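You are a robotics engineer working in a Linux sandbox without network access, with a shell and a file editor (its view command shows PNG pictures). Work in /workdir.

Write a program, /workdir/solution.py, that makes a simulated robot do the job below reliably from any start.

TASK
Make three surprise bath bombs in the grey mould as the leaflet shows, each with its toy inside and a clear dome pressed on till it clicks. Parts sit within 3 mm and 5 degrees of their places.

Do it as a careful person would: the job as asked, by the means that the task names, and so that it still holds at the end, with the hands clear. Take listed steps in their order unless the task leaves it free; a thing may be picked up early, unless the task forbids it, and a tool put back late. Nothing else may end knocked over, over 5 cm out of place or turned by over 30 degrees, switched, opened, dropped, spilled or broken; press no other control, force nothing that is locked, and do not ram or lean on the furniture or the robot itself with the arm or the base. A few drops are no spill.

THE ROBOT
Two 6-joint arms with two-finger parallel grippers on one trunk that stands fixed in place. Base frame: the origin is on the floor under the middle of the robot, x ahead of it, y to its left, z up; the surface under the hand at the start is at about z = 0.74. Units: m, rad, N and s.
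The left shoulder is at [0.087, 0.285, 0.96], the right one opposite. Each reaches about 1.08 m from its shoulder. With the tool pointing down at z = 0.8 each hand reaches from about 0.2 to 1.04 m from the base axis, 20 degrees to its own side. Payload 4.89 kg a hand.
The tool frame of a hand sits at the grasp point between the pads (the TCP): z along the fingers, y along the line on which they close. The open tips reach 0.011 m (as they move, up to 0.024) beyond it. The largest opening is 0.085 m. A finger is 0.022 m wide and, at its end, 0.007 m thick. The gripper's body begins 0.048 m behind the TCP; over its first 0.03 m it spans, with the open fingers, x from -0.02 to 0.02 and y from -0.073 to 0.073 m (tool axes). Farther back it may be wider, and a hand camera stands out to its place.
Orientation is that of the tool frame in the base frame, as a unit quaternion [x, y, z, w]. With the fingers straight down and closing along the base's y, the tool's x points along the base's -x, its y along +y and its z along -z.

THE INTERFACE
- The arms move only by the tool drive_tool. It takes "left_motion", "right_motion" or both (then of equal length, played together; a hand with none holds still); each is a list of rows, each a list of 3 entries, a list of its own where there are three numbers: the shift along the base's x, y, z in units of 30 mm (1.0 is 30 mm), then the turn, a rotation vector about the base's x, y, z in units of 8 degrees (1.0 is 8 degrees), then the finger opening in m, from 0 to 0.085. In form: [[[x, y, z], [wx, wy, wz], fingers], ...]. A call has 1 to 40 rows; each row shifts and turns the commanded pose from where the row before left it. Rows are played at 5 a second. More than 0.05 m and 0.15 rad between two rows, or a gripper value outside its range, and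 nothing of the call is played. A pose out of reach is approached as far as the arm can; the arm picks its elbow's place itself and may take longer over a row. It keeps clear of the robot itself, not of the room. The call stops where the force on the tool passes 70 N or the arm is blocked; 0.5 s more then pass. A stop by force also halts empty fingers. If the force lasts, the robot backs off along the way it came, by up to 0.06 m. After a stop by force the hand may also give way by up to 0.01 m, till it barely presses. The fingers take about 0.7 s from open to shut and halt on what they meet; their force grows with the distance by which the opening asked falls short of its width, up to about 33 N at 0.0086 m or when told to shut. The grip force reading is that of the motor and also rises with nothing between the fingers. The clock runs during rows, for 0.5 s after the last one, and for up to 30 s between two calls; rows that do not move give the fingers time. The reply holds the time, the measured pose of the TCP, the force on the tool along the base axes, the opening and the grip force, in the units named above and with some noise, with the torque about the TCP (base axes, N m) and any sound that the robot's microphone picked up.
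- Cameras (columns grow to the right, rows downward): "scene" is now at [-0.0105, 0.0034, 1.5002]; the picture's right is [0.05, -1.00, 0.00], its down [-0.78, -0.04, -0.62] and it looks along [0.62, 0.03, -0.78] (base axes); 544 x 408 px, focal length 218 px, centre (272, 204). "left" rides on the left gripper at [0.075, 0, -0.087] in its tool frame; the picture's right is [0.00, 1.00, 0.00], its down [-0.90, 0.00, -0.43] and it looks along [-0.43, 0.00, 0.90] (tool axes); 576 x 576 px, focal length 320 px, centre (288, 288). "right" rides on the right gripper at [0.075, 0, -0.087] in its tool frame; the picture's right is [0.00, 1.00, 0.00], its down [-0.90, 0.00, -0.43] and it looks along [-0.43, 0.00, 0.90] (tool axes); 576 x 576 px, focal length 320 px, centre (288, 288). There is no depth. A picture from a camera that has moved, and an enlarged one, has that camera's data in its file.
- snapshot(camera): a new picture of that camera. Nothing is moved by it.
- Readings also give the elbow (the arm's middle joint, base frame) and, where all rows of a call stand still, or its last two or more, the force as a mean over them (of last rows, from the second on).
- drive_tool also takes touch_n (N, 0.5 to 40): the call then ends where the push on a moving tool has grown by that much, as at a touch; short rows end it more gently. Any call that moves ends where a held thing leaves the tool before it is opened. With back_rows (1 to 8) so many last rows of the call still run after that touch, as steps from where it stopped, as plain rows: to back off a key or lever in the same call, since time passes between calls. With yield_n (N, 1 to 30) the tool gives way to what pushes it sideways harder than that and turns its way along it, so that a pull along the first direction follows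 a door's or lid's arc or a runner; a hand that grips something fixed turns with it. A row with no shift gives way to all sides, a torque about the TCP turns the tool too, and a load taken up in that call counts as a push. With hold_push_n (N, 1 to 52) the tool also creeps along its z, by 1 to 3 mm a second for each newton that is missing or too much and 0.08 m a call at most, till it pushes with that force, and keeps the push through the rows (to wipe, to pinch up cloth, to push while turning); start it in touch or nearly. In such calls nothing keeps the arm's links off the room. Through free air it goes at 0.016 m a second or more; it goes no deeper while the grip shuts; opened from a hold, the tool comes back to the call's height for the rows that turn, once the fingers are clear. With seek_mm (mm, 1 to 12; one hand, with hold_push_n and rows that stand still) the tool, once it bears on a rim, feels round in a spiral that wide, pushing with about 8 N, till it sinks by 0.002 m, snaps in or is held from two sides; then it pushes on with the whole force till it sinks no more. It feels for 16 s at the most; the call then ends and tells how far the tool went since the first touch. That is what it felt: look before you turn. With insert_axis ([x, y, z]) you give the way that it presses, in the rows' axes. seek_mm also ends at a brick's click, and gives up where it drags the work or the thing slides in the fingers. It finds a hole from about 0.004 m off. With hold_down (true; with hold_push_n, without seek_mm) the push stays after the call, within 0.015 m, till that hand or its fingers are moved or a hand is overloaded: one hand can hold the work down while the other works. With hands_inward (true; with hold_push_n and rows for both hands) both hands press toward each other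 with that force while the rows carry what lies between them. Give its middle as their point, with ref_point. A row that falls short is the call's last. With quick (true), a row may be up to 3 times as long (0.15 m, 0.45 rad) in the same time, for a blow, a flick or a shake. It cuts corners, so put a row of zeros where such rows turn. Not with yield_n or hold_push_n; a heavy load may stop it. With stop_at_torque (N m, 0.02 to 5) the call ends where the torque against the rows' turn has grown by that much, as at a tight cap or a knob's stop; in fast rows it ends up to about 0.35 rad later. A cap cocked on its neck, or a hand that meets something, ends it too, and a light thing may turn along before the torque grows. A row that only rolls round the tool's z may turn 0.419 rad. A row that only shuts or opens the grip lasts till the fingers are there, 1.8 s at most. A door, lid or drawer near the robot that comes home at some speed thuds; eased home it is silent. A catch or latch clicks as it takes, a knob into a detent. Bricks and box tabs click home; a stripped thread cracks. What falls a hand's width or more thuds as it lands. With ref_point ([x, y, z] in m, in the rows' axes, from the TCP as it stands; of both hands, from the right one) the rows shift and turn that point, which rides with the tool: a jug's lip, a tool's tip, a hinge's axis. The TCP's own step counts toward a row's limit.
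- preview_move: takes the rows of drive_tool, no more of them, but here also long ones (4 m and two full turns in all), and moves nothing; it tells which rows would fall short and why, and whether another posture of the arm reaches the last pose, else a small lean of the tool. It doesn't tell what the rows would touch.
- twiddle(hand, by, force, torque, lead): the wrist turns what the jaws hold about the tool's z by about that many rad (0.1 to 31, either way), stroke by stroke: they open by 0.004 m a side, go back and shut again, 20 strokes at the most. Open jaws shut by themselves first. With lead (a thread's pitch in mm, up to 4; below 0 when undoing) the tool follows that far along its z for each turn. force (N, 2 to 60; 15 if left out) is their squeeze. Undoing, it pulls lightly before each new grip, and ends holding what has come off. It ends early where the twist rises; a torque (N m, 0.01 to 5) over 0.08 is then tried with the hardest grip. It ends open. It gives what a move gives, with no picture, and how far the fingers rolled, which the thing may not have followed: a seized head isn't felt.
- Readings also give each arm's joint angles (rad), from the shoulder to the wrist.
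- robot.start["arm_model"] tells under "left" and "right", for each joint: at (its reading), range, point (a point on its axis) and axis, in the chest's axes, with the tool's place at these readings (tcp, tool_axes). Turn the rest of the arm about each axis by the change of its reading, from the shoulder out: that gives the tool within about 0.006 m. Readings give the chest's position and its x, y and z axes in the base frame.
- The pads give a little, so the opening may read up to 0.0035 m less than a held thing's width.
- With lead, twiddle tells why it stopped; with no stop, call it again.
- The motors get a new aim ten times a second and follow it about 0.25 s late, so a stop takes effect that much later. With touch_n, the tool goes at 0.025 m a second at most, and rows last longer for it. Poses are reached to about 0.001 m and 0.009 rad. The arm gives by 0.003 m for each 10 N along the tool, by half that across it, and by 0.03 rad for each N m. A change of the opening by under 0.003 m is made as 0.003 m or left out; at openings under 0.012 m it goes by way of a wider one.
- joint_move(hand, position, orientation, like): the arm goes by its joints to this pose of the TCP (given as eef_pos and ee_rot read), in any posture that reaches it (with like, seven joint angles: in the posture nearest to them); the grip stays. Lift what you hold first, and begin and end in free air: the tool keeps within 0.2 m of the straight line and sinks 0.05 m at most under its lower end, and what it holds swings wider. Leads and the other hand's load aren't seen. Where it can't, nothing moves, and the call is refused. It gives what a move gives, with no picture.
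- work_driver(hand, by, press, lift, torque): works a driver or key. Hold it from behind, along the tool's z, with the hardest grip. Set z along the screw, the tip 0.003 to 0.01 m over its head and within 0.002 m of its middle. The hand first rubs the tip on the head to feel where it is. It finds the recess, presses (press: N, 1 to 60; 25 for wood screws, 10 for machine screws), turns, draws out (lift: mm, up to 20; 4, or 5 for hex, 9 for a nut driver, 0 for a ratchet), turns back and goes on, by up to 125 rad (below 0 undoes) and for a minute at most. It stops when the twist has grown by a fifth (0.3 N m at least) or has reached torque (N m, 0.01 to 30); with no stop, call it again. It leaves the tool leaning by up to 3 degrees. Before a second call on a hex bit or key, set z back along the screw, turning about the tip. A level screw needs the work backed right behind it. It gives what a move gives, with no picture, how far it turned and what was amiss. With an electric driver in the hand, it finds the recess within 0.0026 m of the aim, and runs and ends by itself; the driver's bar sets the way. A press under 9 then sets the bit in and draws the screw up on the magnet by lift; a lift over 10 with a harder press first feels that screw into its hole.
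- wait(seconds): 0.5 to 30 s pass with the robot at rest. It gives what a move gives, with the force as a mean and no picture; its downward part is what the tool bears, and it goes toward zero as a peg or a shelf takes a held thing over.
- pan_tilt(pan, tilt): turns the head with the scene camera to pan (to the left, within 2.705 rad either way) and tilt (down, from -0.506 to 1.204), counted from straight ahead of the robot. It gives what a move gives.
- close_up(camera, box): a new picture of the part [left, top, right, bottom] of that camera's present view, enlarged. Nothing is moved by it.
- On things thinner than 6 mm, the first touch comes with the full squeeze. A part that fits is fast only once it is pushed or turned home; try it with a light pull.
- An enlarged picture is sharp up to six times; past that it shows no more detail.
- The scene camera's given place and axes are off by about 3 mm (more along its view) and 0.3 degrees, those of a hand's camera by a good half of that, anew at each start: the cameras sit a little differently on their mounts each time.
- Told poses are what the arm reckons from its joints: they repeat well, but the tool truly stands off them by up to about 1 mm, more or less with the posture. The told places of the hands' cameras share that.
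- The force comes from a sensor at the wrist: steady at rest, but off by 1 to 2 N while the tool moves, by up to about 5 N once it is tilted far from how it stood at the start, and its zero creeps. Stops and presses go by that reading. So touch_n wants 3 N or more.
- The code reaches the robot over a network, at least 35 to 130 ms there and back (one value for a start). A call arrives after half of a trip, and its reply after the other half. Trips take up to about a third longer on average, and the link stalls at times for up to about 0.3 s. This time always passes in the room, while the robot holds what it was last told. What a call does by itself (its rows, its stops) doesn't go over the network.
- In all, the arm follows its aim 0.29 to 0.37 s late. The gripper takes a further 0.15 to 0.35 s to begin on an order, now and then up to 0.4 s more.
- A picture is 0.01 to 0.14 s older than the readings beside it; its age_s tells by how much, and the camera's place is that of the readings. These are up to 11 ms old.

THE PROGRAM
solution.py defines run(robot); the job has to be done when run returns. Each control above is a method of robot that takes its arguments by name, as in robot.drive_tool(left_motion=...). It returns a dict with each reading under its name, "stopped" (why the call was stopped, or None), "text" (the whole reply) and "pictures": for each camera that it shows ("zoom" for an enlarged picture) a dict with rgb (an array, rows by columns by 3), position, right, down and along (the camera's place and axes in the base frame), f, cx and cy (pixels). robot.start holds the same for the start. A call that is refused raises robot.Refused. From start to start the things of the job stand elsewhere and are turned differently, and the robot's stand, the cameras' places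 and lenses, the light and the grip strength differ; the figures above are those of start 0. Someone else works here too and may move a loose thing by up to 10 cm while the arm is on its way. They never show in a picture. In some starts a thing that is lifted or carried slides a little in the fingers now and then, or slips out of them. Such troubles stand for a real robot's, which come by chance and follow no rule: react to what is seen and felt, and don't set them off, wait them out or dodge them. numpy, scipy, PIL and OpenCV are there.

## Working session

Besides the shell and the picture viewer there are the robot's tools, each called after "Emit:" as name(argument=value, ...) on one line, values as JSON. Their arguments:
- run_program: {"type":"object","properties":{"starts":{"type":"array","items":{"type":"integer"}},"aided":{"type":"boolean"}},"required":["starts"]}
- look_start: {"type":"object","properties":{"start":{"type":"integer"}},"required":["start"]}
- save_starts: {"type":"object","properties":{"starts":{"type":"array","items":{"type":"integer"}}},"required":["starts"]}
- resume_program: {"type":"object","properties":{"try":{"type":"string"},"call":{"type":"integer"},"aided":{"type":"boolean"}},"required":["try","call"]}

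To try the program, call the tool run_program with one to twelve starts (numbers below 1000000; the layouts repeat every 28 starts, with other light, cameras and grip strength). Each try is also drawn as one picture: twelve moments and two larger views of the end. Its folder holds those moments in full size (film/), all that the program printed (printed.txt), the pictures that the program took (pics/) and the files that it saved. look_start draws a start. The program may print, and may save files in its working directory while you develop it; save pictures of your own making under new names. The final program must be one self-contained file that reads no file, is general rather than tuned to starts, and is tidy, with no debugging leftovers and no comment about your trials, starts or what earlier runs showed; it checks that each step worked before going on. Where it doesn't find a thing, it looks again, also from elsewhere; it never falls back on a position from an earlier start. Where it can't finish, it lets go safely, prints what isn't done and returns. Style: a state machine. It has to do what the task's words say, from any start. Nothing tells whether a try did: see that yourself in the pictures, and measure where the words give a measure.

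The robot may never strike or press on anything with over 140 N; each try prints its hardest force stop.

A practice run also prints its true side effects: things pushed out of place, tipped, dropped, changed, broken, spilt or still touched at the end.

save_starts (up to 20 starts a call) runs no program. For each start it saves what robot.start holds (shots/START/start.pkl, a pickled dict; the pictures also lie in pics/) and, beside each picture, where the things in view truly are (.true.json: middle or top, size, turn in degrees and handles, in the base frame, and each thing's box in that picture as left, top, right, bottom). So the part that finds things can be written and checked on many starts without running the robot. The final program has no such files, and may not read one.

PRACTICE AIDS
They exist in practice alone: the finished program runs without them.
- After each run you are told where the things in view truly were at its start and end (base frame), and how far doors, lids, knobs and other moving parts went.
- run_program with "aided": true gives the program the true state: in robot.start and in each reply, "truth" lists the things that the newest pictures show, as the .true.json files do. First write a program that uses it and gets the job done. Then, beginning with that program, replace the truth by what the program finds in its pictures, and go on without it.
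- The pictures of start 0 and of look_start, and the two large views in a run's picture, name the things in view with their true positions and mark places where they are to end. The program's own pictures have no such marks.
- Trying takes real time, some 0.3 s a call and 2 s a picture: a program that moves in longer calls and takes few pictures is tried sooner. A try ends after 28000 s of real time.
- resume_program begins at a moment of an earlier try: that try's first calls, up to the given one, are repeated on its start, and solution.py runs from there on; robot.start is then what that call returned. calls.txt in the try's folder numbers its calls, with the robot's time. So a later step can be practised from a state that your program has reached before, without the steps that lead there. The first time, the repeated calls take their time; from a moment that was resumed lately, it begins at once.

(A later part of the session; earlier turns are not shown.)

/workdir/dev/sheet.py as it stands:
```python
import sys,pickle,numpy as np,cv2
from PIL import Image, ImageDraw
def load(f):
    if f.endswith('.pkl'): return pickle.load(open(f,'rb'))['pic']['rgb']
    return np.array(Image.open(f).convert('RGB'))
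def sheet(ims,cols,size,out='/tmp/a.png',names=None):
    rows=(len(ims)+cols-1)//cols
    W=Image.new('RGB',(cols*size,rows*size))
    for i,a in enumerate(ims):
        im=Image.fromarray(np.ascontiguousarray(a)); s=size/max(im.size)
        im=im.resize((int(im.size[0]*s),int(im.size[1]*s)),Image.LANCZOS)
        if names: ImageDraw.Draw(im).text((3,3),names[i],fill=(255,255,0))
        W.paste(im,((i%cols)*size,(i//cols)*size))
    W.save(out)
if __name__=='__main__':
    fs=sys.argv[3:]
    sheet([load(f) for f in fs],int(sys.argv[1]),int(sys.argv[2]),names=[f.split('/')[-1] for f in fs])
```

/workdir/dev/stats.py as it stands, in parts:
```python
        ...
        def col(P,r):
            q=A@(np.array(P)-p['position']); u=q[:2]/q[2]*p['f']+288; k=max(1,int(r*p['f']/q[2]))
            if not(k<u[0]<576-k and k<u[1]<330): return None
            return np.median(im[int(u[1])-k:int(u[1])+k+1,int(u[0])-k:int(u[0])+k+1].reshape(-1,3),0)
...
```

```bash
cd /workdir; cat > src/1_shapes.py <<'E'
"""Makes three surprise bath bombs in the grey mould.

The hand cameras find each part by its colour and measure it by fitting its shape to the
edges in close-ups. The left hand sets the shells, the right hand the toys and the domes.
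Lengths are in mm and angles in degrees.
"""
from collections import namedtuple
from functools import cached_property, lru_cache
from itertools import product

import cv2
import numpy as np
from scipy import ndimage
from scipy.spatial.transform import Rotation

TABLE = 740.0
X, Y, Z = np.eye(3)


# ---------------------------------------------------------------- geometry

def norm(v):
    return np.linalg.norm(v, axis=-1)


def unit(v):
    v = np.asarray(v, float)
    return v / (norm(v)[..., None] + 1e-12)


def turn(axis, angle):
    return Rotation.from_rotvec(np.radians(angle) * unit(axis)).as_matrix()


def turn_vector(R):
    return np.degrees(Rotation.from_matrix(R).as_rotvec())


def angle_between(a, b):
    return float(np.degrees(np.arccos(np.clip(unit(a) @ unit(b), -1, 1))))


def swing(a, b):
    """The shortest rotation that takes direction a to direction b."""
    return turn(np.cross(a, b) + 1e-9 * X, angle_between(a, b))


def across(direction):
    """Two unit vectors that make a right-handed frame with the direction."""
    first = unit(np.cross(direction, (0.31, 0.53, 0.79)))
    return first, np.cross(unit(direction), first)


def wrap(angle):
    return (angle + 180) % 360 - 180


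def circle(radius, centre=(0, 0, 0), count=48):
    """Points and tangents of a level circle."""
    a = np.linspace(0, 2 * np.pi, count, endpoint=False)
    out = np.stack([np.cos(a), np.sin(a), 0 * a], 1)
    return centre + radius * out, np.cross(Z, out)


def segment(a, b, count):
    """Points and tangents of a straight line."""
    return np.linspace(a, b, count + 2)[1:-1], np.tile(unit(np.subtract(b, a)), (count, 1))


def rectangle(half_x, half_y, z, count):
    corners = [(sx * half_x, sy * half_y, z) for sx, sy in ((1, 1), (-1, 1), (-1, -1), (1, -1))]
    return joined([segment(corners[i - 1], corners[i], count) for i in range(4)])


def joined(pairs):
    return tuple(np.concatenate(column) for column in zip(*pairs))


def along_loop(corners, step):
    """Evenly spaced points round a closed polygon, with the side that each lies on."""
    corners = np.asarray(corners, float)
    sides = np.roll(corners, -1, 0) - corners
    ends = np.cumsum(norm(sides))
    s = np.arange(0, ends[-1], step)
    i = np.searchsorted(ends, s, side="right")
    return corners[i] + unit(sides[i]) * (s - ends[i] + norm(sides[i]))[:, None], sides[i]


def box_distance(points, low, high):
    d = np.maximum(np.subtract(low, points), np.subtract(points, high))
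    return norm(np.maximum(d, 0)) + np.minimum(d.max(-1), 0)


class Pose:
    """Position and rotation of a frame; calling it maps points out of that frame."""

    def __init__(self, p=(0, 0, 0), R=np.eye(3)):
        self.p, self.R = np.array(p, float), R

    def __call__(self, points):
        return np.asarray(points, float) @ self.R.T + self.p

    def __matmul__(self, other):
        return Pose(self(other.p), self.R @ other.R)

    def local(self, points):
        return (np.asarray(points, float) - self.p) @ self.R

    def inverse(self):
        return Pose(-self.p @ self.R, self.R.T)

    def moved(self, shift):
        return Pose(self.p + shift, self.R)

    def turned(self, R, pivot):
        return Pose(pivot + R @ (self.p - pivot), R @ self.R)

    @property
    def axis(self):
        return self.R[:, 2]

    @property
    def tilt(self):
        return angle_between(self.axis, Z)

    @property
    def yaw(self):
        level = swing(self.axis, Z) @ self.R
        return float(np.degrees(np.arctan2(level[1, 0], level[0, 0])))


# ---------------------------------------------------------------- shapes
# A shape has its origin at the middle of its foot. outline(eye) gives the points and
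# tangents of the edges seen from there, distance(points) how far points lie outside it.

class Round:
    """A body of revolution, given by its section as (radius, height) corners."""

    def __init__(self, section, creases=(), rim=None):
        self.section, self.creases, self.rim = np.array(section, float), creases, rim
        self.radius, self.height = self.section.max(0)
        self.centre = Z * self.height / 2
        self.skin = np.concatenate([circle(r, Z * z, 96)[0] for r, z in section if r > 0])
        self.cloud = self.skin[::4]

    @cached_property
    def _field(self):
        solid = np.zeros((800, 800), np.uint8)
        for side in (1, -1):
            corners = np.round((self.section * (side, 1) + (80, 50)) * 5).astype(np.int32)
            cv2.fillPoly(solid, [corners], 1)
        return (ndimage.distance_transform_edt(1 - solid) - ndimage.distance_transform_edt(solid)) / 5

    def distance(self, points):
        at = np.stack([points[..., 2] + 50, norm(points[..., :2]) + 80]) * 5
        row, column = np.clip(at + 0.5, 0, 799).astype(int)
        return self._field[row, column]

    def outline(self, eye):
        sight = unit(self.centre - eye)
        rays = self.skin - eye
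        flat = rays @ np.transpose(across(sight)) / (rays @ sight)[:, None]
        hull = cv2.convexHull(np.float32(flat * 1000), returnPoints=False)[:, 0]
        points, tangents = along_loop(self.skin[hull], 2.0)
        edges = [(points, unit(tangents))]
        for r, z in self.creases:
            points, tangents = circle(r, Z * z)
            seen = ~shaded(self, points, eye)
            edges.append((points[seen], tangents[seen]))
        if self.rim:
            r, thickness = self.rim
            points, tangents = circle(r, Z * thickness, 60)
            out = unit(np.cross(tangents, points - eye)) * thickness
            edges += [(points + out, tangents), (points - out, tangents)]
        return joined(edges)


class Toy:
    """A figure of ellipsoids (centre, radii, pitch, of the body's colour), paired where y > 0."""

    HALF = np.array([11.5, 8.5])
    SHOULDER, height, radius = 12.0, 21.0, 14.5
    centre = Z * 10
    cloud = np.array(list(product((-11.5, 0, 11.5), (-8.5, 0, 8.5), (0, 6, 12)))
                     + list(product((-7, 7), (-7, 7), (21,))), float)

    def __init__(self, shift, blobs):
        blobs = [((x + shift, y * side, z), *rest) for (x, y, z), *rest in blobs
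                 for side in ((1, -1) if y else (1,))]
        self.centres = np.array([b[0] for b in blobs], float)
        self.squeeze = np.array([turn(Y, b[2]).T / np.array(b[1])[:, None] for b in blobs])
        self.coloured = np.array([b[3] for b in blobs])

    def distance(self, points):
        return np.minimum(box_distance(points, (*-self.HALF, 0), (*self.HALF, self.SHOULDER)),
                          box_distance(points, (-8, -7.5, 0), (8, 7.5, self.height)))

    def outline(self, eye):
        edges = []
        for i, (centre, squeeze) in enumerate(zip(self.centres, self.squeeze)):
            stretch, seen_from = np.linalg.inv(squeeze), squeeze @ (eye - centre)
            frame = stretch @ np.transpose([*across(seen_from), unit(seen_from)])
            lift = 1 / norm(seen_from)
            points, tangents = circle(np.sqrt(1 - lift ** 2), Z * lift, int(8 + 3 * np.linalg.norm(stretch)))
            edges.append((points @ frame.T + centre, unit(tangents @ frame.T), np.full(len(points), i)))
        points, tangents, owner = joined(edges)
        start = (points - self.centres[:, None]) @ self.squeeze.transpose(0, 2, 1)
        way = (eye - points) @ self.squeeze.transpose(0, 2, 1)
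        nearest = np.clip(-(start * way).sum(-1) / (way * way).sum(-1), 0, 1)
        covered = norm(start + nearest[..., None] * way) < 1.03
        covered[owner, np.arange(len(owner))] = False
        seen = ~covered.any(0)
        return points[seen], tangents[seen]

    def paint(self, origins, way):
        """Whether parallel rays from these origins meet the body's colour first."""
        start = (origins - self.centres[:, None]) @ self.squeeze.transpose(0, 2, 1)
        way = (self.squeeze @ way)[:, None]
        a, b = (way * way).sum(-1), (start * way).sum(-1)
        root = b * b - a * ((start * start).sum(-1) - 1)
        depth = np.where(root > 0, (-b - np.sqrt(np.abs(root))) / a, np.inf)
        return (root > 0).any(0) & self.coloured[depth.argmin(0)]

    @cached_property
    def portraits(self):
        """The toy's colour patch from all round: view axes, the patch's middle, the patch."""
        i = np.arange(360) + 0.5
        z, a = 1 - i / 180, i * np.pi * (3 - 5 ** 0.5)
        ways = np.stack([np.sqrt(1 - z * z) * np.cos(a), np.sqrt(1 - z * z) * np.sin(a), z], 1)
        frames, middles, patches = [], [], []
        for way in ways:
            frame = np.transpose([*across(way), way])
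            grid = PATCH @ frame.T
            middle = self.centre + grid[self.paint(self.centre + grid, way)].mean(0)
            frames.append(frame)
            middles.append(middle)
            patches.append(soften(self.paint(middle + grid, way)))
        return np.array(frames), np.array(middles), np.array(patches)


class Mould:
    """The plate with three cups; a dot of colour lies before each."""

    HALF, TOP, FLOOR, RING = np.array([125.0, 46.0]), 11.5, 7.5, 17.5
    CUPS = [np.array([x, 6.0, 0.0]) for x in (-80, 0, 80)]
    DOTS = [np.array([x, -35.0, 12.0]) for x in (-80, 0, 80)]
    centre, radius = Z * TOP, 135.0
    _edges = joined([rectangle(*HALF, TOP, 30)] + [circle(7.5, dot, 20) for dot in DOTS]
                    + [circle(22.4, cup + Z * 17.5, 40) for cup in CUPS])

    def outline(self, eye):
        return self._edges

    def distance(self, points):
        r = np.min([norm((points - cup)[..., :2]) for cup in self.CUPS], 0)
        plate = box_distance(points, (*-self.HALF, -20), (*self.HALF, self.TOP))
        ring = box_distance(np.stack([r, points[..., 2]], -1), (22.4, 0), (25.4, self.RING))
        return np.minimum(np.maximum(plate, np.minimum(22.4 - r, points[..., 2] - self.FLOOR)), ring)


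class Board:
    HALF, TOP = np.array([100.0, 132.0]), 7.5
    centre, radius = Z * TOP, 166.0

    def outline(self, eye):
        return rectangle(*self.HALF, self.TOP, 30)

    def distance(self, points):
        return box_distance(points, (*-self.HALF, -20), (*self.HALF, self.TOP))


class Gripper:
    """The hand at one opening, in the tool frame."""

    centre = np.zeros(3)

    def __init__(self, opening):
        a, t = opening / 2, tip_reach(opening)
        fingers = [(-11, 11, [(a, t), (a + 7, t), (a + 7, t - 38), (a, t - 38)]),
                   (-9, 9, [(a + 7, t - 6), (a + 14.5, t - 6), (a + 14.5, t - 45), (a + 7, t - 45)]),
                   (-19, 19, [(a, t - 39), (a + 16, t - 38), (min(a + 34, 73), t - 52),
                              (73, -80), (73, -97), (6, -97)])]
        self.prisms = [(x0, x1, np.multiply(section, (side, 1))) for x0, x1, section in fingers for side in (1, -1)]
        self.prisms += [(x0, x1, [(-y, z0), (y, z0), (y, z1), (-y, z1)]) for x0, x1, y, z0, z1 in (
            (-16, 16, 35, -56, -108),       # palm
            (38, 102, 15, -88, -130),       # camera
            (-55, -27, 18, -90, -130),      # connector
            (-38, 38, 38, -104, -230))]     # body and wrist
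        self.opening, self.tip = opening, t

    @property
    def in_view(self):
        """The corners of each piece that the hand's own camera sees."""
        return [np.array([(x, *corner) for x in (x0, x1) for corner in section])
                for x0, x1, section in self.prisms[:7]]

    @cached_property
    def cloud(self):
        points = []
        for i, (x0, x1, section) in enumerate(self.prisms):
            step = 7 if i < 4 else 16
            loop = np.concatenate([section, along_loop(section, step)[0], [np.mean(section, 0)]])
            points += [np.insert(loop, 0, x, 1) for x in np.linspace(x0, x1, 2 + int((x1 - x0) / step))]
        return np.concatenate(points)

    def outline(self, eye):
        """The edges of the two pads that stand out best; their corners are rounded."""
        edges, t, r = [], self.tip, 4.75
        a = np.linspace(0.1, 1.5, 8)
        for side in (1, -1):
            y = side * self.opening / 2
            near = np.array([11 - r + r * np.cos(np.pi / 6), y, t - r / 2])
            edges += [segment((-11, y, t - r), (-11, y, t - 26), 16),
                      segment((r - 11, y, t), (11 - r, y, t), 12),
                      segment(near + Y * side * 0.5, near + Y * side * 6.5, 10),
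                      (np.stack([r - 11 - r * np.cos(a), y + 0 * a, t - r + r * np.sin(a)], 1),
                       np.stack([np.sin(a), 0 * a, np.cos(a)], 1))]
        return joined(edges)


def tip_reach(opening):
    """How far the fingertips stand beyond the tool point."""
    return 11 + (np.sqrt(57.15 ** 2 - (opening / 2 - 4.9) ** 2) - 43) * 0.94


@lru_cache(maxsize=None)
def gripper(opening):
    return Gripper(opening)


def shaded(shape, points, eye):
    """Which points the shape hides from the eye, all in the shape's frame."""
    steps = np.geomspace(1, 110, 22)[:, None, None]
    return (shape.distance(points + steps * unit(eye - points)) < -0.35).any(0)


def soften(patch):
    side = int(len(PATCH) ** 0.5)
    return cv2.GaussianBlur(np.float32(patch).reshape(side, side), (0, 0), 0.7).ravel()


PATCH = np.array([(u, v, 0) for v, u in product(np.linspace(-16, 16, 41), repeat=2)])
BOWL = [(0, 0), (12, 0), (15.5, 2), (17.7, 4), (19.6, 6), (20.9, 8), (22.1, 10), (23, 12),
        (23.45, 14), (24, 16), (24, 24)]
LOWER = Round(BOWL + [(18.5, 24), (17.2, 27.5), (15, 27.5), (15, 12), (0, 12)],
              creases=[(24, 24), (15, 27.5), (15, 12)])
UPPER = Round([(r, 24 - z) for r, z in BOWL] + [(19.5, 0), (15, 4), (15, 12), (0, 12)],
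              creases=[(24, 0), (19.5, 0)])
DOME = Round([(0, 0), (27.1, 0), (28.4, 1.3), (27.2, 2.6), (27.2, 29), (26.3, 35), (23, 42),
              (17, 47.3), (8.5, 50), (0, 51)], rim=(27.1, 1.3))
DUCK = Toy(-1, [((0, 0, 6), (11, 8.5, 6), 0, True), ((5, 0, 15.5), (5.5, 5.5, 5.5), 0, True),
                ((-8.5, 0, 10.5), (4, 3.5, 2.5), 40, True), ((10.6, 0, 14.6), (3.4, 3, 1.35), 0, False),
                ((8.2, 3.8, 17.3), (1, 1, 1), 0, False)])
FISH = Toy(2, [((1, 0, 9), (9.5, 7.5, 8.5), 0, True), ((0, 0, 17.6), (5.5, 1.5, 3.9), 0, True),
               ((-10.5, 0, 12.55), (4.5, 1.5, 3), 40, True), ((-10.5, 0, 6.6), (4.5, 1.5, 3), -40, True),
               ((-1, 5.1, 1.5), (4, 4, 1.3), 0, True), ((7, 5, 11.5), (1.1, 1.1, 1.1), 0, False)])
FROG = Toy(-1, [((0, 0, 7), (10, 8.5, 7), 0, True), ((5, 0, 13), (7, 8, 5), 0, True),
                ((-3, 7, 4), (5.5, 2.5, 4), 0, True), ((8, 6, 1.5), (3, 2, 1.5), 0, True),
                ((6, 4.5, 18.3), (2.8, 2.8, 2.8), 0, False), ((7.9, 4.6, 18.4), (1.3, 1.3, 1.3), 0, False)])
MOULD, BOARD = Mould(), Board()


class Thing:
    """Something on the table, with the pose in which it was last seen."""

    def __init__(self, name, shape, colour=None, pose=None):
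        self.name, self.shape, self.colour, self.pose = name, shape, colour, pose

    @property
    def centre(self):
        return self.pose(self.shape.centre)

    def distance(self, points):
        return self.shape.distance(self.pose.local(points))

E
cat > src/2_vision.py <<'E'

# ---------------------------------------------------------------- pictures

# Hue, its tolerance, least and greatest saturation.
COLOURS = {
    "pink": (342, 12, 0.28, 0.68), "blue": (212, 20, 0.28, 0.85), "green": (122, 25, 0.22, 0.62),
    "yellow": (50, 7, 0.49, 0.78), "purple": (272, 25, 0.17, 0.45), "white": (0, 360, -1, 0.17),
    "duck": (46, 10, 0.72, 2), "fish": (22, 9, 0.60, 2), "frog": (120, 28, 0.40, 2),
    "wood": (38, 14, 0.17, 0.52)}
TONE = np.float32([[0.6, 0.6, 0.6], [1.4, -1.4, 0], [0.8, 0.8, -1.6]])

Fit = namedtuple("Fit", "pose support")


def sample(image, pixels):
    flat = np.float32(pixels).reshape(-1, pixels.shape[-2], 2)
    values = cv2.remap(image, flat, None, cv2.INTER_LINEAR, borderMode=cv2.BORDER_REPLICATE)
    return values.reshape(pixels.shape[:-1] + image.shape[2:])


def likeness(rgb, colour):
    """From 0 to 1: how well each pixel matches a named colour."""
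    hsv = cv2.cvtColor(rgb.reshape(1, -1, 3), cv2.COLOR_RGB2HSV).reshape(rgb.shape)
    hue, tolerance, least, greatest = COLOURS[colour]
    margins = [(tolerance - np.abs(wrap(hsv[..., 0] - hue))) / 5, (hsv[..., 1] - least) / 0.08,
               (greatest - hsv[..., 1]) / 0.08, (hsv[..., 2] - (0.3 if colour == "white" else 0.09)) / 0.05]
    return np.clip(0.5 + np.min(margins, 0), 0, 1)


class View:
    """One picture of a hand camera, with that hand's fingers masked out."""

    def __init__(self, picture, tool, opening, offset=np.zeros(3)):
        u, _, vt = np.linalg.svd(np.array([picture[k] for k in ("right", "down", "along")], float))
        self.axes, self.tool = u @ vt, tool
        self.eye = np.array(picture["position"]) * 1000 + tool.R @ offset
        self.f, self.middle = picture["f"], np.array([picture["cx"], picture["cy"]]) - 0.5
        self.rgb = cv2.GaussianBlur(np.float32(picture["rgb"]) / 255, (0, 0), 0.6)
        self.size = np.array(self.rgb.shape[1::-1])
        self.clear = np.zeros(self.rgb.shape[:2], np.float32)
        self.clear[3:-3, 3:-3] = 1
        for corners in Gripper(opening).in_view if opening is not None else ():
            hull = cv2.convexHull(np.int32(self.project(tool(corners))))
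            cv2.fillConvexPoly(self.clear, hull, 0)
            cv2.polylines(self.clear, [hull], True, 0, int(2 + self.f / 60))

    def project(self, points):
        q = (points - self.eye) @ self.axes.T
        return q[..., :2] / np.maximum(q[..., 2:], 1) * self.f + self.middle

    def shows(self, points):
        return sample(self.clear, self.project(points)) > 0.99

    def colours(self, points):
        return sample(self.rgb, self.project(points))

    @cached_property
    def tone(self):
        return cv2.GaussianBlur(np.sqrt(self.rgb) @ TONE.T, (0, 0), 0.8)

    @cached_property
    def least_edge(self):
        """The least change across an edge that stands out from the grain."""
        return max(0.012, 2.2 * float(np.median(norm(self.tone[3::4, ::4] - self.tone[:-3:4, ::4]))))

    def outline(self, shape, pose, screens=()):
        """The shape's visible edge points and their normals, in the base frame."""
        points, tangents = shape.outline(pose.local(self.eye))
        points = pose(points)
        seen = self.shows(points)
        for thing in screens:
            seen &= ~shaded(thing.shape, thing.pose.local(points), thing.pose.local(self.eye))
        return points[seen], unit(np.cross(tangents @ pose.R.T, points - self.eye))[seen]

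    def edges(self, points, normals, reach):
        """For each point, the way along its normal to the best edge, and how sure that edge is."""
        pixels = self.project(points)
        per_mm = self.project(points + normals) - pixels
        pixel = 1 / np.median(norm(per_mm))
        reach = max(reach, 2 * pixel)
        step = max(pixel / 2, reach / 30)
        gap, count = int(np.ceil(max(1.2 * pixel, 0.2) / step)), int(reach / step) + 1
        t = np.arange(-count - gap, count + gap + 1) * step
        line = pixels[:, None] + t[:, None] * per_mm[:, None]
        aside = (per_mm[:, ::-1] * (1, -1) * max(pixel, 0.2))[:, None]
        tones = sum(sample(self.tone, line + k * aside) for k in (-2, -1, 0, 1, 2)) / 5
        change, t = norm(tones[:, 2 * gap:] - tones[:, :-2 * gap]), t[gap + 1:-gap - 1]
        before, at, after = change[:, :-2], change[:, 1:-1], change[:, 2:]
        worth = ((at >= before) & (at > after)) * at / (at + 5 * self.least_edge) * np.exp(-(t / reach) ** 2)
        best = np.arange(len(points)), worth.argmax(1)
        before, at, after = before[best], at[best], after[best]
        offset = t[best[1]] + step * np.clip((before - after) / (2 * (before + after - 2 * at) - 1e-9), -1, 1)
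        return offset, np.clip(at / self.least_edge - 0.7, 0, 1) * (worth[best] > 0)

    def slide(self, points, normals, reach):
        """The shift across the line of sight that lays these edge points best on the picture's."""
        middle = points.mean(0)
        step = max(0.5, reach / 20, 0.8 * norm(middle - self.eye) / self.f)
        ticks = np.arange(-reach, reach + step / 2, step)
        shifts = np.array(list(product(ticks, ticks))) @ np.array(across(middle - self.eye))
        moves = (self.project(middle + shifts) - self.project(middle))[:, None]
        inner, outer = (sample(self.tone, self.project(points + s * step * normals) + moves) for s in (-1, 1))
        change = norm(inner - outer)
        return shifts[(change / (change + 4 * self.least_edge)).mean(1).argmax()]


def triangulate(views, points, guess):
    """The point nearest to the lines from each view's eye through its point."""
    A, b = np.eye(3) * 1e-3, guess * 1e-3
    for view, point in zip(views, points):
        way = unit(point - view.eye)
        flat = np.eye(3) - np.outer(way, way)
        A, b = A + flat, b + flat @ point
    return np.linalg.solve(A, b)


def slide_onto(shape, pose, views, reach, screens=()):
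    """Shifts a pose till the shape's outline lies on the edges in each view."""
    centre, used, points = pose(shape.centre), [], []
    for view in views:
        edge, normals = view.outline(shape, pose, screens)
        if len(edge) > 15:
            used.append(view)
            points.append(centre + view.slide(edge[::2], normals[::2], reach))
    return pose.moved(triangulate(used, points, centre) - centre)


def refine(shape, pose, views, slack, reaches=(2.5, 1.5, 1.0, 0.6, 0.6), screens=(), frame=np.eye(3),
           anchor=None):
    """Fits a shape to the edges in the views.

    slack holds how far it may lie from the anchor pose along and about the frame's axes. The
    fit's support is the share of the outline that lies on an edge.
    """
    anchor, count = anchor or pose, 6 + 3 * len(views)
    spread = np.r_[slack, np.full(count - 6, 0.4 if len(views) > 1 else 1e-3)]
    drift, support = np.zeros((len(views), 3)), 0.0
    for reach in reaches:
        centre, rows, offsets, sureness = pose(shape.centre), [], [], []
        for i, view in enumerate(views):
            points, normals = view.outline(shape, pose.moved(drift[i]), screens)
            if len(points) < 15:
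                continue
            offset, sure = view.edges(points, normals, reach)
            row = np.zeros((len(points), count))
            row[:, :3], row[:, 6 + 3 * i:9 + 3 * i] = normals @ frame, normals
            row[:, 3:6] = np.radians(np.cross(points - centre, normals)) @ frame
            rows.append(row)
            offsets.append(offset)
            sureness.append(sure)
        if not rows:
            return Fit(pose, 0.0)
        rows, offsets, sureness = map(np.concatenate, (rows, offsets, sureness))
        off_anchor = np.r_[(centre - anchor(shape.centre)) @ frame, turn_vector(pose.R @ anchor.R.T) @ frame,
                           drift.ravel()]
        pixel = np.mean([norm(centre - view.eye) / view.f for view in views])
        change = np.zeros(count)
        for scale in np.maximum(reach * np.array([0.6, 0.35, 0.25]), 0.4 * pixel):
            weight = sureness / (1 + ((offsets - rows @ change) / scale) ** 2) * 600 * len(views) / len(rows)
            change = np.linalg.solve(rows.T * weight @ rows + np.diag(spread ** -2.0),
                                     rows.T * weight @ offsets - off_anchor / spread ** 2)
        pose = pose.turned(turn(frame @ change[3:6], norm(change[3:6])), centre).moved(frame @ change[:3])
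        drift += change[6:].reshape(-1, 3)
        support = float(np.mean(sureness * (np.abs(offsets - rows @ change) < max(0.3, 0.8 * pixel))))
    return Fit(pose, support)


def colour_share(thing, pose, views, screens=()):
    """How much of what lies just inside the thing's outline has its colour."""
    shares, centre = [], pose(thing.shape.centre)
    for view in views:
        points, _ = view.outline(thing.shape, pose, screens)
        points = centre + 0.75 * (points - centre)
        if len(points):
            shares += list(likeness(view.colours(points), thing.colour)[view.shows(points)])
    return float(np.mean(shares)) if shares else 0.0


def measure_round(thing, pose, views, reach, screens=()):
    """The pose of a shell or dome near a guess; one that fits badly upright is tried tipped over."""
    shape, centre = thing.shape, pose(thing.shape.centre)
    tips = [(0, 0)] + [(a, b) for b, step in ((25, 60), (180, 360), (90, 30), (140, 60)) for a in range(0, 360, step)]
    best = Fit(pose, 0.0)
    for bearing, tip in tips:
        start = pose.turned(turn(turn(Z, bearing) @ X, tip) @ (swing(pose.axis, Z) if tip else np.eye(3)), centre)
        start = slide_onto(shape, start, views, reach, screens)
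        fit = refine(shape, start, views, (4, 4, 4, 15, 15, 15), (4, 3, 2, 1.5, 1, 0.6, 0.6), screens)
        if fit.support > best.support + 0.02:
            best = fit
        if best.support > 0.8:
            break
    if thing.colour and colour_share(thing, best.pose, views, screens) < 0.3:
        return Fit(pose, 0.0)
    return best


def toy_patches(thing, view, near):
    """The toy's colour patch in a view at each roll: its middle, the axes and the patches."""
    middle = near
    for size in (1.7, 1.2, 1.2):
        way = unit(middle - view.eye)
        frame = np.transpose([*across(way), way])
        points = middle + size * PATCH @ frame.T
        weights = likeness(view.colours(points), thing.colour) * view.shows(points)
        labels, count = ndimage.label(ndimage.binary_dilation(weights.reshape(41, 41) > 0.5))
        if not count:
            return None
        weights *= labels.ravel() == 1 + np.argmax(ndimage.sum(weights, labels.ravel(), np.arange(count) + 1))
        middle = weights @ points / weights.sum()
    frames = np.array([frame @ turn(Z, roll) for roll in range(0, 360, 10)])
    patches = likeness(view.colours(middle + PATCH @ frames.transpose(0, 2, 1)), thing.colour)
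    return middle, frames, np.array([soften(patch) for patch in patches])


def measure_toy(thing, near, views, screens=()):
    """The pose of a toy that may lie any way up, from its colour patch and then its edges."""
    shape = thing.shape
    for _ in range(2):
        seen = [toy_patches(thing, view, near) for view in views]
        if any(s is None for s in seen):
            return Fit(Pose(near - shape.centre), 0.0)
        near = triangulate(views, [s[0] for s in seen], near)
    frames, middles, portraits = shape.portraits
    turns = (seen[0][1][None] @ frames.transpose(0, 2, 1)[:, None]).reshape(-1, 3, 3)
    mismatch, chosen = 0, []
    for _, axes, patches in seen:
        table = (portraits ** 2).sum(1)[:, None] + (patches ** 2).sum(1) - 2 * portraits @ patches.T
        way = (axes[0][:, 2] @ turns @ frames[:, :, 2].T).argmax(1)
        roll = (np.einsum("nij,nj->ni", turns, frames[way, :, 0]) @ axes[:, :, 0].T).argmax(1)
        mismatch = mismatch + table[way, roll]
        chosen.append(way)
    fits, tried = [], []
    for i in np.argsort(mismatch)[:200]:
        if all(np.trace(turns[i].T @ R) < 2.7 for R in tried) and len(tried) < 4:
            tried.append(turns[i])
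            origins = [s[0] - turns[i] @ middles[way[i]] for s, way in zip(seen, chosen)]
            start = Pose(triangulate(views, origins, np.mean(origins, 0)), turns[i])
            fits.append(refine(shape, start, views, (3, 3, 3, 15, 15, 15), (2, 1.5, 1, 1, 0.6, 0.6), screens))
    return max(fits, key=lambda fit: fit.support)


class Chart:
    """Pictures resampled as a map of one level plane, a cell to the millimetre."""

    LOW, HIGH = np.array([330, -660]), np.array([880, 660])
    CELLS = np.stack(np.meshgrid(*map(np.arange, LOW, HIGH), indexing="ij"), -1).astype(np.float32)

    def __init__(self, views, z):
        points = np.insert(self.CELLS, 2, z, -1)
        self.rgb, nearest = np.zeros(points.shape, np.float32), np.full(points.shape[:2], np.inf)
        for view in views:
            pixels, distance = view.project(points), norm(points - view.eye)
            better = (sample(view.clear, pixels) > 0.99) & (distance < np.minimum(nearest, 1.8 * (view.eye[2] - z)))
            self.rgb[better], nearest[better] = sample(view.rgb, pixels)[better], distance[better]
        self.seen = np.float32(np.isfinite(nearest))

    @staticmethod
    def shifted(layer, by):
        """The layer as read at an offset from each cell."""
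        return cv2.warpAffine(layer, np.float32([[1, 0, -by[1]], [0, 1, -by[0]]]), layer.shape[::-1])

    def mean_in_ring(self, layer, inner, outer):
        r = np.hypot(*np.ogrid[-outer:outer + 1, -outer:outer + 1])
        kernel = np.float32((r >= inner) & (r <= outer))
        return cv2.filter2D(layer * self.seen, -1, kernel / kernel.sum(), borderType=cv2.BORDER_CONSTANT)

    def blobs(self, colour, inner, outer):
        """How well each cell is the middle of a spot of that colour and size."""
        layer = likeness(self.rgb, colour)
        around = self.mean_in_ring(layer + 0.6 * (1 - self.seen), outer, outer + 6)
        return self.mean_in_ring(layer, 0, inner) - 1.5 * around

    def rims(self, radius):
        """How well each cell is the middle of a thin, pale ring."""
        pale = np.log(self.rgb[..., 2] + 0.03) - 0.6 * np.log(self.rgb[..., 0] + 0.03)
        inside, total = cv2.erode(self.seen, np.ones((13, 13))), 0
        for bearing in range(0, 180, 15):
            out, along, _ = turn(Z, bearing).T
            line = sum(self.shifted(pale, k * along) for k in (-3, -1, 1, 3)) / 4
            ridge = line - np.maximum(self.shifted(line, 3.5 * out), self.shifted(line, -3.5 * out))
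            ridge = np.clip((ridge - 0.01) / 0.05, 0, 1) * inside
            ridge = np.max([self.shifted(ridge, k * out) * (1 - 0.1 * abs(k)) for k in range(-3, 4)], 0)
            total = total + self.shifted(ridge, radius * out) + self.shifted(ridge, -radius * out)
        return total / 24

    def peaks(self, score, least, spacing, count):
        """The best places of a score, as (score, (x, y))."""
        found, score = [], score.copy()
        while len(found) < count and score.max() > least:
            cell = np.unravel_index(score.argmax(), score.shape)
            found.append((float(score[cell]), self.LOW + np.array(cell, float)))
            cv2.circle(score, (int(cell[1]), int(cell[0])), spacing, -1, -1)
        return found

    def match(self, terms, yaws, allowed):
        """The best level pose for a pattern of (colour, points, weight), and its score."""
        layers = {colour: cv2.blur(likeness(self.rgb, colour) * self.seen, (7, 7))[::3, ::3].copy()
                  for colour, _, _ in terms}
        best = Fit(None, -np.inf)
        for yaw in yaws:
            score = sum(self.shifted(layers[colour], turn(Z, yaw) @ point / 3) * (weight / len(points))
                        for colour, points, weight in terms for point in points)
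            score[~allowed[::3, ::3]] = -np.inf
            cell = np.unravel_index(score.argmax(), score.shape)
            if score[cell] > best.support:
                best = Fit(Pose((*(self.LOW + 3 * np.array(cell)), TABLE), turn(Z, yaw)), float(score[cell]))
        return best


def find_board(chart, views, side):
    terms = [("wood", rectangle(*(BOARD.HALF - 6), 0, 6)[0], 1), ("wood", rectangle(*(BOARD.HALF + 6), 0, 6)[0], -1)]
    pose, score = chart.match(terms, range(-12, 13, 3), side * chart.CELLS[..., 1] > 60)
    return refine(BOARD, pose, views, (5, 5, 0.01, 0.01, 0.01, 4), (6, 4, 3)).pose if score > 0.4 else None


def find_mould(chart, allowed):
    terms = [("white", rectangle(*(MOULD.HALF - 6), 0, 4)[0], 0.4),
             ("white", rectangle(*(MOULD.HALF + 7), 0, 4)[0], -0.4)]
    terms += [(colour, [dot], 0.2) for (colour, _, _), dot in zip(RECIPE, MOULD.DOTS)]
    pose, score = chart.match(terms, range(0, 360, 4), allowed)
    return pose if score > 0.42 else None


def find_leaflet_foot(chart, beyond):
    """The x at which the pale leaflet begins behind the boards."""
    pale = np.median(chart.rgb[:, np.abs(chart.CELLS[0, :, 1]) < 170, 1], 1)
    rise = ndimage.uniform_filter1d(pale, 5)[6:] - ndimage.uniform_filter1d(pale, 5)[:-6]
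    x = chart.CELLS[3:-3, 0, 0]
    return float(x[np.argmax(np.where((x > beyond + 5) & (x < beyond + 45), rise, -1))])


# What the leaflet shows for each cup: lower shell (as the dot), toy, upper shell.
RECIPE = [("pink", "duck", "white"), ("blue", "fish", "yellow"), ("green", "frog", "purple")]
TOYS = {"duck": DUCK, "fish": FISH, "frog": FROG}
TOY_HEADING = -30
E
cat > dev/lib.py <<'E'
import sys,pickle,glob,time,json,os
sys.path.insert(0,'/workdir/dev')
from sheet import sheet
exec(compile(''.join(open(f).read() for f in sorted(glob.glob('/workdir/src/[0-9]*.py'))),'/tmp/all.py','exec'))
open('/tmp/all.py','w').write(''.join(open(f).read() for f in sorted(glob.glob('/workdir/src/[0-9]*.py'))))
np.set_printoptions(precision=2,suppress=True,linewidth=170)
STARTS=(0,1,3,4,5,6,7,8,9,10,11,12)
def data(s): return pickle.load(open(f'/workdir/data/{s}.pkl','rb'))
def mkview(p,offset=np.zeros(3),mask=True):
    r=p['r']; h=p['hand']; tool=Pose(np.array(r[h+'_eef_pos'])*1000,Rotation.from_quat(r[h+'_ee_rot']).as_matrix())
    return View(p['pic'],tool,r[h+'_width']*1000 if mask else None,offset)
def draw(view,shape,pose,screens=(),im=None,scale=1,colour=(255,0,255)):
    if im is None: im=cv2.resize(np.uint8(view.rgb*255*(0.6+0.4*view.clear[...,None])),None,fx=scale,fy=scale)
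    P,_=view.outline(shape,pose,screens)
    for p in (view.project(P)+.5)*scale-.5 if len(P) else []: cv2.circle(im,(int(p[0]*16),int(p[1]*16)),24,colour,-1,cv2.LINE_AA,4)
    return im
E
cat > dev/t_pad.py <<'E'
from lib import *
ims=[];OFF={}
for s in STARTS:
    D=data(s)
    for h in('left','right'):
        ps=[p for p in D['pics'] if p['tag']=='pad' and p['hand']==h]; out=[]
        for p in ps:
            v=mkview(p,mask=False); g=Gripper(p['r'][h+'_width']*1000)
            pose=slide_onto(g,v.tool,[v],6); f=refine(g,pose,[v],(3,3,3,.01,.01,.01),(2,1.5,1,.7,.7),anchor=v.tool)
            out.append(np.r_[-v.tool.local(f.pose.p),f.support])
            if p is ps[1] and s<6: ims.append(draw(v,g,f.pose,scale=3)[700:1400,350:1400])
        print(s,h,*out); OFF[s,h]=np.median(out,0)[:3]
pickle.dump(OFF,open('/workdir/data/off.pkl','wb'))
sheet(ims[:6],3,600)
E
cd dev; python3 t_pad.py
```

```text
0 left [ 0.47 -2.38  0.44  0.69] [-2.57 -1.09  4.95  0.94] [-2.76 -1.11  5.37  0.95]
0 right [-0.42 -0.    0.57  0.98] [-0.82  0.01  1.17  0.99] [-1.08  0.06  1.69  0.99]
1 left [-1.81  1.22  3.12  0.98] [-2.26  1.21  3.97  1.  ] [-2.57  1.21  4.58  0.96]
1 right [ 1.2  -1.88 -0.28  1.  ] [ 0.75 -1.83  0.43  1.  ] [ 0.29 -1.79  1.39  0.98]
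3 left [ 0.4  -1.09 -0.83  0.6 ] [-3.31 -2.49  4.88  1.  ] [-3.82 -2.48  5.82  1.  ]
3 right [-1.52  1.09  1.25  1.  ] [-1.81  1.11  2.3   1.  ] [-2.49  1.24  2.9   1.  ]
4 left [-0.13  0.13 -1.21  0.98] [-0.53  0.12 -0.69  1.  ] [-0.7   0.04 -0.38  0.96]
4 right [-1.61 -2.85  2.72  1.  ] [-1.7  -2.8   2.83  1.  ] [-2.28 -2.76  4.06  0.98]
5 left [-0.57 -0.42  0.84  0.97] [-1.12 -0.4   1.81  1.  ] [-1.01 -0.41  1.63  0.98]
5 right [ 0.75  2.48 -2.11  0.98] [ 0.69  2.49 -1.83  1.  ] [ 0.69  2.51 -1.73  1.  ]
6 left [ 0.59 -0.56  0.94  1.  ] [ 0.21 -0.56  1.63  1.  ] [-0.15 -0.65  2.34  0.97]
6 right [ 0.34 -0.52  1.44  0.6 ] [-2.64  0.82  5.85  1.  ] [-2.95  0.74  6.46  1.  ]
7 left [-0.82 -3.02  1.36  0.98] [-1.28 -3.07  2.1   0.99] [-1.69 -3.07  2.92  1.  ]
7 right [-0.51 -0.7   1.04  1.  ] [-0.86 -0.69  1.62  1.  ] [-1.27 -0.68  2.44  1.  ]
8 left [-0.8   0.54  2.57  0.93] [-1.26  0.53  3.43  1.  ] [-1.53  0.53  3.96  0.93]
8 right [ 3.35 -0.63 -1.64  1.  ] [ 2.9  -0.63 -0.83  0.98] [ 2.56 -0.6  -0.22  1.  ]
9 left [-0.88  0.64  1.83  0.97] [-1.31  0.65  2.57  1.  ] [-1.66  0.63  3.22  0.91]
9 right [ 1.32 -0.69 -1.99  1.  ] [ 0.98 -0.67 -1.35  1.  ] [ 0.69 -0.66 -0.89  0.98]
10 left [-2.01  2.21  0.63  0.99] [-2.5   2.17  1.52  1.  ] [-2.45  2.05  1.31  0.98]
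10 right [-0.79  0.84 -1.16  1.  ] [-1.37  0.84 -0.24  1.  ] [-1.04  0.98 -0.64  0.93]
11 left [ 0.23  0.96 -1.14  0.99] [-0.1   0.97 -0.59  1.  ] [-0.52  1.04  0.12  1.  ]
11 right [ 1.95 -1.88 -0.44  1.  ] [ 1.48 -1.86  0.31  1.  ] [ 0.96 -1.82  1.1   0.97]
12 left [-0.71 -1.15  0.97  1.  ] [-1.06 -1.17  1.79  1.  ] [-1.37 -1.15  2.35  0.98]
12 right [ 0.83 -1.02  0.56  1.  ] [ 0.47 -1.03  1.23  1.  ] [ 0.11 -1.01  1.86  0.98]
```

```bash
cd /workdir; python3 - <<'E'
import re
s=open('src/1_shapes.py').read()
s=s.replace("y = side * self.opening / 2\n","y = side * (self.opening / 2 + 0.3)\n")
open('src/1_shapes.py','w').write(s)
s=open('src/2_vision.py').read()
s=s.replace('''class Chart:''','''def camera_error(view, opening):
    """Where the camera truly sits, from how it sees its own pads: (offset, support)."""
    hand, fits = Gripper(opening), []
    for depth in (-5, 0, 5):
        start = slide_onto(hand, view.tool.moved(depth * unit(view.tool.p - view.eye)), [view], 6)
        fits.append(refine(hand, start, [view], (4, 4, 4, 0.01, 0.01, 0.01), (2, 1.5, 1, 0.7, 0.7), anchor=view.tool))
    pose, support = max(fits, key=lambda fit: fit.support)
    return -view.tool.local(pose.p), support


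class Chart:''')
open('src/2_vision.py','w').write(s)
E
cat > dev/t_pad.py <<'E'
from lib import *
OFF={};A=[]
for s in STARTS:
    D=data(s)
    for h in('left','right'):
        ps=[p for p in D['pics'] if p['tag']=='pad' and p['hand']==h]; out=[]
        for p in ps:
            o,su=camera_error(mkview(p,mask=False),p['r'][h+'_width']*1000); out.append(np.r_[o,su])
        A.append(out); OFF[s,h]=np.mean(out[:2],0)[:3]
A=np.array(A); print(A.mean(0),A.std(0),'\nmin support',A[...,3].min(0),'\ndiff std',(A[:,1]-A[:,0]).std(0),(A[:,2]-A[:,0]).std(0))
pickle.dump(OFF,open('/workdir/data/off.pkl','wb'))
E
cat > dev/t_round.py <<'E'
from lib import *
OFF=pickle.load(open('/workdir/data/off.pkl','rb')); rng=np.random.default_rng(0); ims=[]; names=[]
for s in STARTS:
    D=data(s); E={}
    for p in D['pics']:
        t=p['thing']
        if p['tag']=='close' and 'toy' not in t['name']:
            sh=LOWER if 'lower' in t['name'] else UPPER if 'upper' in t['name'] else DOME
            v=mkview(p,OFF[s,p['hand']]); c=np.array(t['centre'])*1000; t0=time.time()
            f=measure_round(Thing('x',sh),Pose(c-sh.centre+rng.normal(0,2,3)),[v],10)
            e=f.pose(sh.centre)-c
            E.setdefault(t['name'][:5],[]).append('%5.1f %4.1f %4.1f t%2d/%2d s%.2f'%(*e,f.pose.tilt,t['tilt'],f.support))
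            if f.support<0.8 or t['tilt']>5 or s==0: ims.append(draw(v,sh,f.pose)); names.append('%d %s %.2f'%(s,t['name'],f.support))
    for k,v in E.items(): print('%2d'%s,k,' | '.join(v))
sheet(ims[:24],6,300,names=names)
E
cd dev; python3 t_pad.py; time python3 t_round.py
```

```text
[[ 0.25 -0.32 -0.05  0.99]
 [ 0.19 -0.31  0.05  1.  ]
 [ 0.61 -0.3  -0.67  0.97]] [[1.45 1.46 1.97 0.01]
 [1.48 1.46 2.04 0.01]
 [1.5  1.47 2.22 0.02]] 
min support [0.96 0.94 0.91] 
diff std [0.13 0.03 0.23 0.02] [0.24 0.07 0.42 0.02]
 0 lower  -0.3  0.1  0.3 t 0/ 0 s1.00 |   1.2 -1.1  0.4 t 0/ 0 s0.99 |  -0.6  0.8  0.3 t 0/ 0 s1.00
 0 upper   0.4  0.2  0.8 t 0/ 0 s0.97 |  -0.1  0.8  0.4 t 0/ 0 s1.00 |  -0.8 -0.2  0.9 t 0/ 0 s1.00
 0 mould  -0.6 -0.4  4.2 t 7/ 8 s0.94 | -10.2 -5.1  0.7 t80/ 0 s0.44 |  -0.8 -1.3  4.1 t 0/ 0 s0.90 |  -0.2  1.9  2.3 t 2/ 0 s0.82
 1 lower   0.2 -0.3  0.4 t 0/ 0 s0.99 |  -0.4 -0.7  0.5 t 0/ 0 s0.98 |  -0.5 -0.2  0.2 t 0/ 0 s0.99
 1 upper  -0.7  0.3  1.0 t 0/ 0 s1.00 |  -0.7 -0.3  0.7 t 0/ 0 s0.99 |  -0.5  0.0  0.6 t 0/ 0 s0.99
 1 mould  -0.8  1.1  5.2 t 8/ 9 s0.97 |  -1.6  0.7  4.2 t 0/ 0 s0.86 |  -0.8  1.0  3.7 t 0/ 0 s0.89
 3 lower   0.4  0.2 -0.0 t 0/ 0 s0.99 |   0.8  0.9  0.3 t 0/ 0 s0.99 |  -0.5  0.3 -0.1 t 0/ 0 s1.00
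 3 upper  -0.6  1.5  1.1 t 0/ 0 s0.98 |   1.1  0.7  0.5 t 0/ 0 s0.99 |   0.0  0.1  0.5 t 1/ 0 s1.00
 3 mould  -1.8 -0.1  2.9 t 0/ 0 s0.84 |  -1.8  0.6  2.8 t 0/ 0 s0.85 |  -2.1  2.1  2.8 t 0/ 0 s0.85
 4 lower  -0.9  0.4  1.5 t 0/ 0 s0.99 |  -0.7  0.2  1.4 t 0/ 0 s1.00 |  -0.8  0.1  1.3 t 0/ 0 s0.99
 4 upper  -0.8  0.9  2.0 t 0/ 0 s1.00 |   0.3 -0.5  1.6 t 0/ 0 s0.99 |   0.4 -0.7  1.7 t 0/ 0 s1.00
 4 mould  -1.4  0.5  3.2 t13/13 s0.87 |  -1.2 -0.9  2.6 t 0/ 0 s0.93 |  -1.3 -0.1  2.2 t 0/ 0 s0.88
 5 lower  -0.3  0.6  0.1 t 0/ 0 s0.99 |  -0.5 -0.3  0.1 t 0/ 0 s0.99 |  -0.6  0.9  0.1 t 0/ 0 s1.00
 5 upper  -1.1  0.6  0.7 t 0/ 0 s0.98 |  -0.7  0.4  0.0 t 1/ 0 s0.99 |  -0.6 -0.2  0.5 t 0/ 0 s1.00
 5 mould  -1.4  0.0  3.8 t 0/ 0 s0.87 |  -1.4  0.7  3.7 t 0/ 0 s0.91 |  -1.7  0.1  3.8 t 0/ 0 s0.88
 6 lower  -0.6  0.1  0.7 t 0/ 0 s0.98 |  -1.1  0.7  0.7 t31/32 s0.96 |  -0.8  0.1  1.0 t 0/ 0 s1.00
 6 upper  -0.7  0.1  0.8 t 0/ 0 s1.00 |  -0.1 -0.8  0.8 t 1/ 0 s0.95 |  -0.6 -0.1  0.7 t 0/ 0 s1.00
 6 mould   2.3  0.1 -0.0 t 8/ 0 s0.67 |  -0.8 -0.7  4.2 t 0/ 0 s0.86 |  -1.4  0.3  4.4 t 0/ 0 s0.91
 7 lower   0.8 -0.6  0.6 t 0/ 0 s0.99 |   0.4 -0.4  0.3 t 0/ 0 s0.99 |   0.4 -0.5 -0.1 t 0/ 0 s1.00
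 7 upper   0.8 -0.6  0.6 t 0/ 0 s1.00 |  -0.2 -0.6  0.4 t 1/ 0 s1.00 |  -0.7  1.0  0.5 t 0/ 0 s1.00
 7 mould  -1.5  0.6  3.4 t 0/ 0 s0.80 |  -2.6  0.7  2.8 t 0/ 0 s0.89 |  -2.3  0.7  3.6 t 0/ 0 s0.88
 8 lower  -0.2  0.2 -0.2 t 0/ 0 s1.00 |  -0.4 -0.6 -0.2 t 0/ 0 s0.98 |   0.8 -0.2 -0.4 t 0/ 0 s0.99
 8 upper  -0.6 -0.7 -0.1 t 0/ 0 s1.00 |  -1.1 -0.1 -0.1 t 0/ 0 s1.00 |  -0.4 -0.6  0.1 t 0/ 0 s1.00
 8 mould  -0.5  1.8  3.4 t 0/ 0 s0.91 |  -1.2  0.9  3.1 t 0/ 0 s0.84 |  -1.5  0.2  2.8 t 0/ 0 s0.89
 9 lower  -1.1 -0.1  1.0 t 0/ 0 s0.98 |  -1.0 -0.1  0.9 t 0/ 0 s0.98 |  -0.4 -0.2  0.8 t 0/ 0 s0.98
 9 upper   0.3  0.6  1.0 t 0/ 0 s0.98 |   0.2  0.7  0.8 t17/18 s1.00 |  -0.2 -0.0  1.3 t 0/ 0 s0.99
 9 mould  -1.2 -0.9  3.4 t 0/ 0 s0.93 |  -1.3  0.9  3.6 t 0/ 0 s0.91 |  -1.6  0.7  3.3 t 0/ 0 s0.90
10 lower   0.3 -0.5  1.6 t 0/ 0 s1.00 |   0.6 -0.3  1.6 t 0/ 0 s1.00 |   0.4 -0.5  1.4 t 0/ 0 s1.00
10 upper   0.6 -0.7  1.8 t 1/ 0 s0.98 |   0.6  1.5  1.5 t 2/13 s0.97 |   0.4 -0.3  1.9 t 0/ 0 s1.00
10 mould  -2.7 -1.3  3.2 t 0/ 0 s0.86 |  -2.2  0.6  3.5 t 0/ 0 s0.91 |  -2.1  1.2  3.2 t 0/ 0 s0.92
11 lower  -0.7  0.8  0.9 t 0/ 0 s1.00 |  -0.6 -0.2  0.8 t 0/ 0 s1.00 |  -0.8  0.5  1.1 t 0/ 0 s0.98
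11 upper  -0.7  1.0  1.0 t 0/ 0 s0.96 |   0.3 -1.1  1.0 t 1/ 0 s0.98 |  -0.4 -0.9  1.0 t 0/ 0 s1.00
11 mould  -0.8 -1.2  3.2 t 0/ 0 s0.87 |  -2.2  0.4  3.3 t 0/ 0 s0.90 |  -1.2  1.9  2.3 t 0/ 0 s0.82
12 lower  -0.3 -0.5  0.1 t 0/ 0 s0.98 |   0.8 -1.5  1.0 t 0/ 0 s1.00 |   0.0 -0.9  0.5 t 0/ 0 s0.99
12 upper   0.6 -1.7  0.7 t 0/ 0 s1.00 |   0.3 -1.2  0.6 t 0/ 0 s1.00 |   0.9 -1.6  0.7 t 0/ 0 s1.00
12 mould  -0.9 -0.6  4.7 t 8/ 9 s0.93 |  -1.0  1.9  3.2 t 0/ 0 s0.89 |  -1.5 -0.6  3.4 t 0/ 0 s0.91
real	0m13.253s
user	0m13.617s
sys	0m0.451s
```

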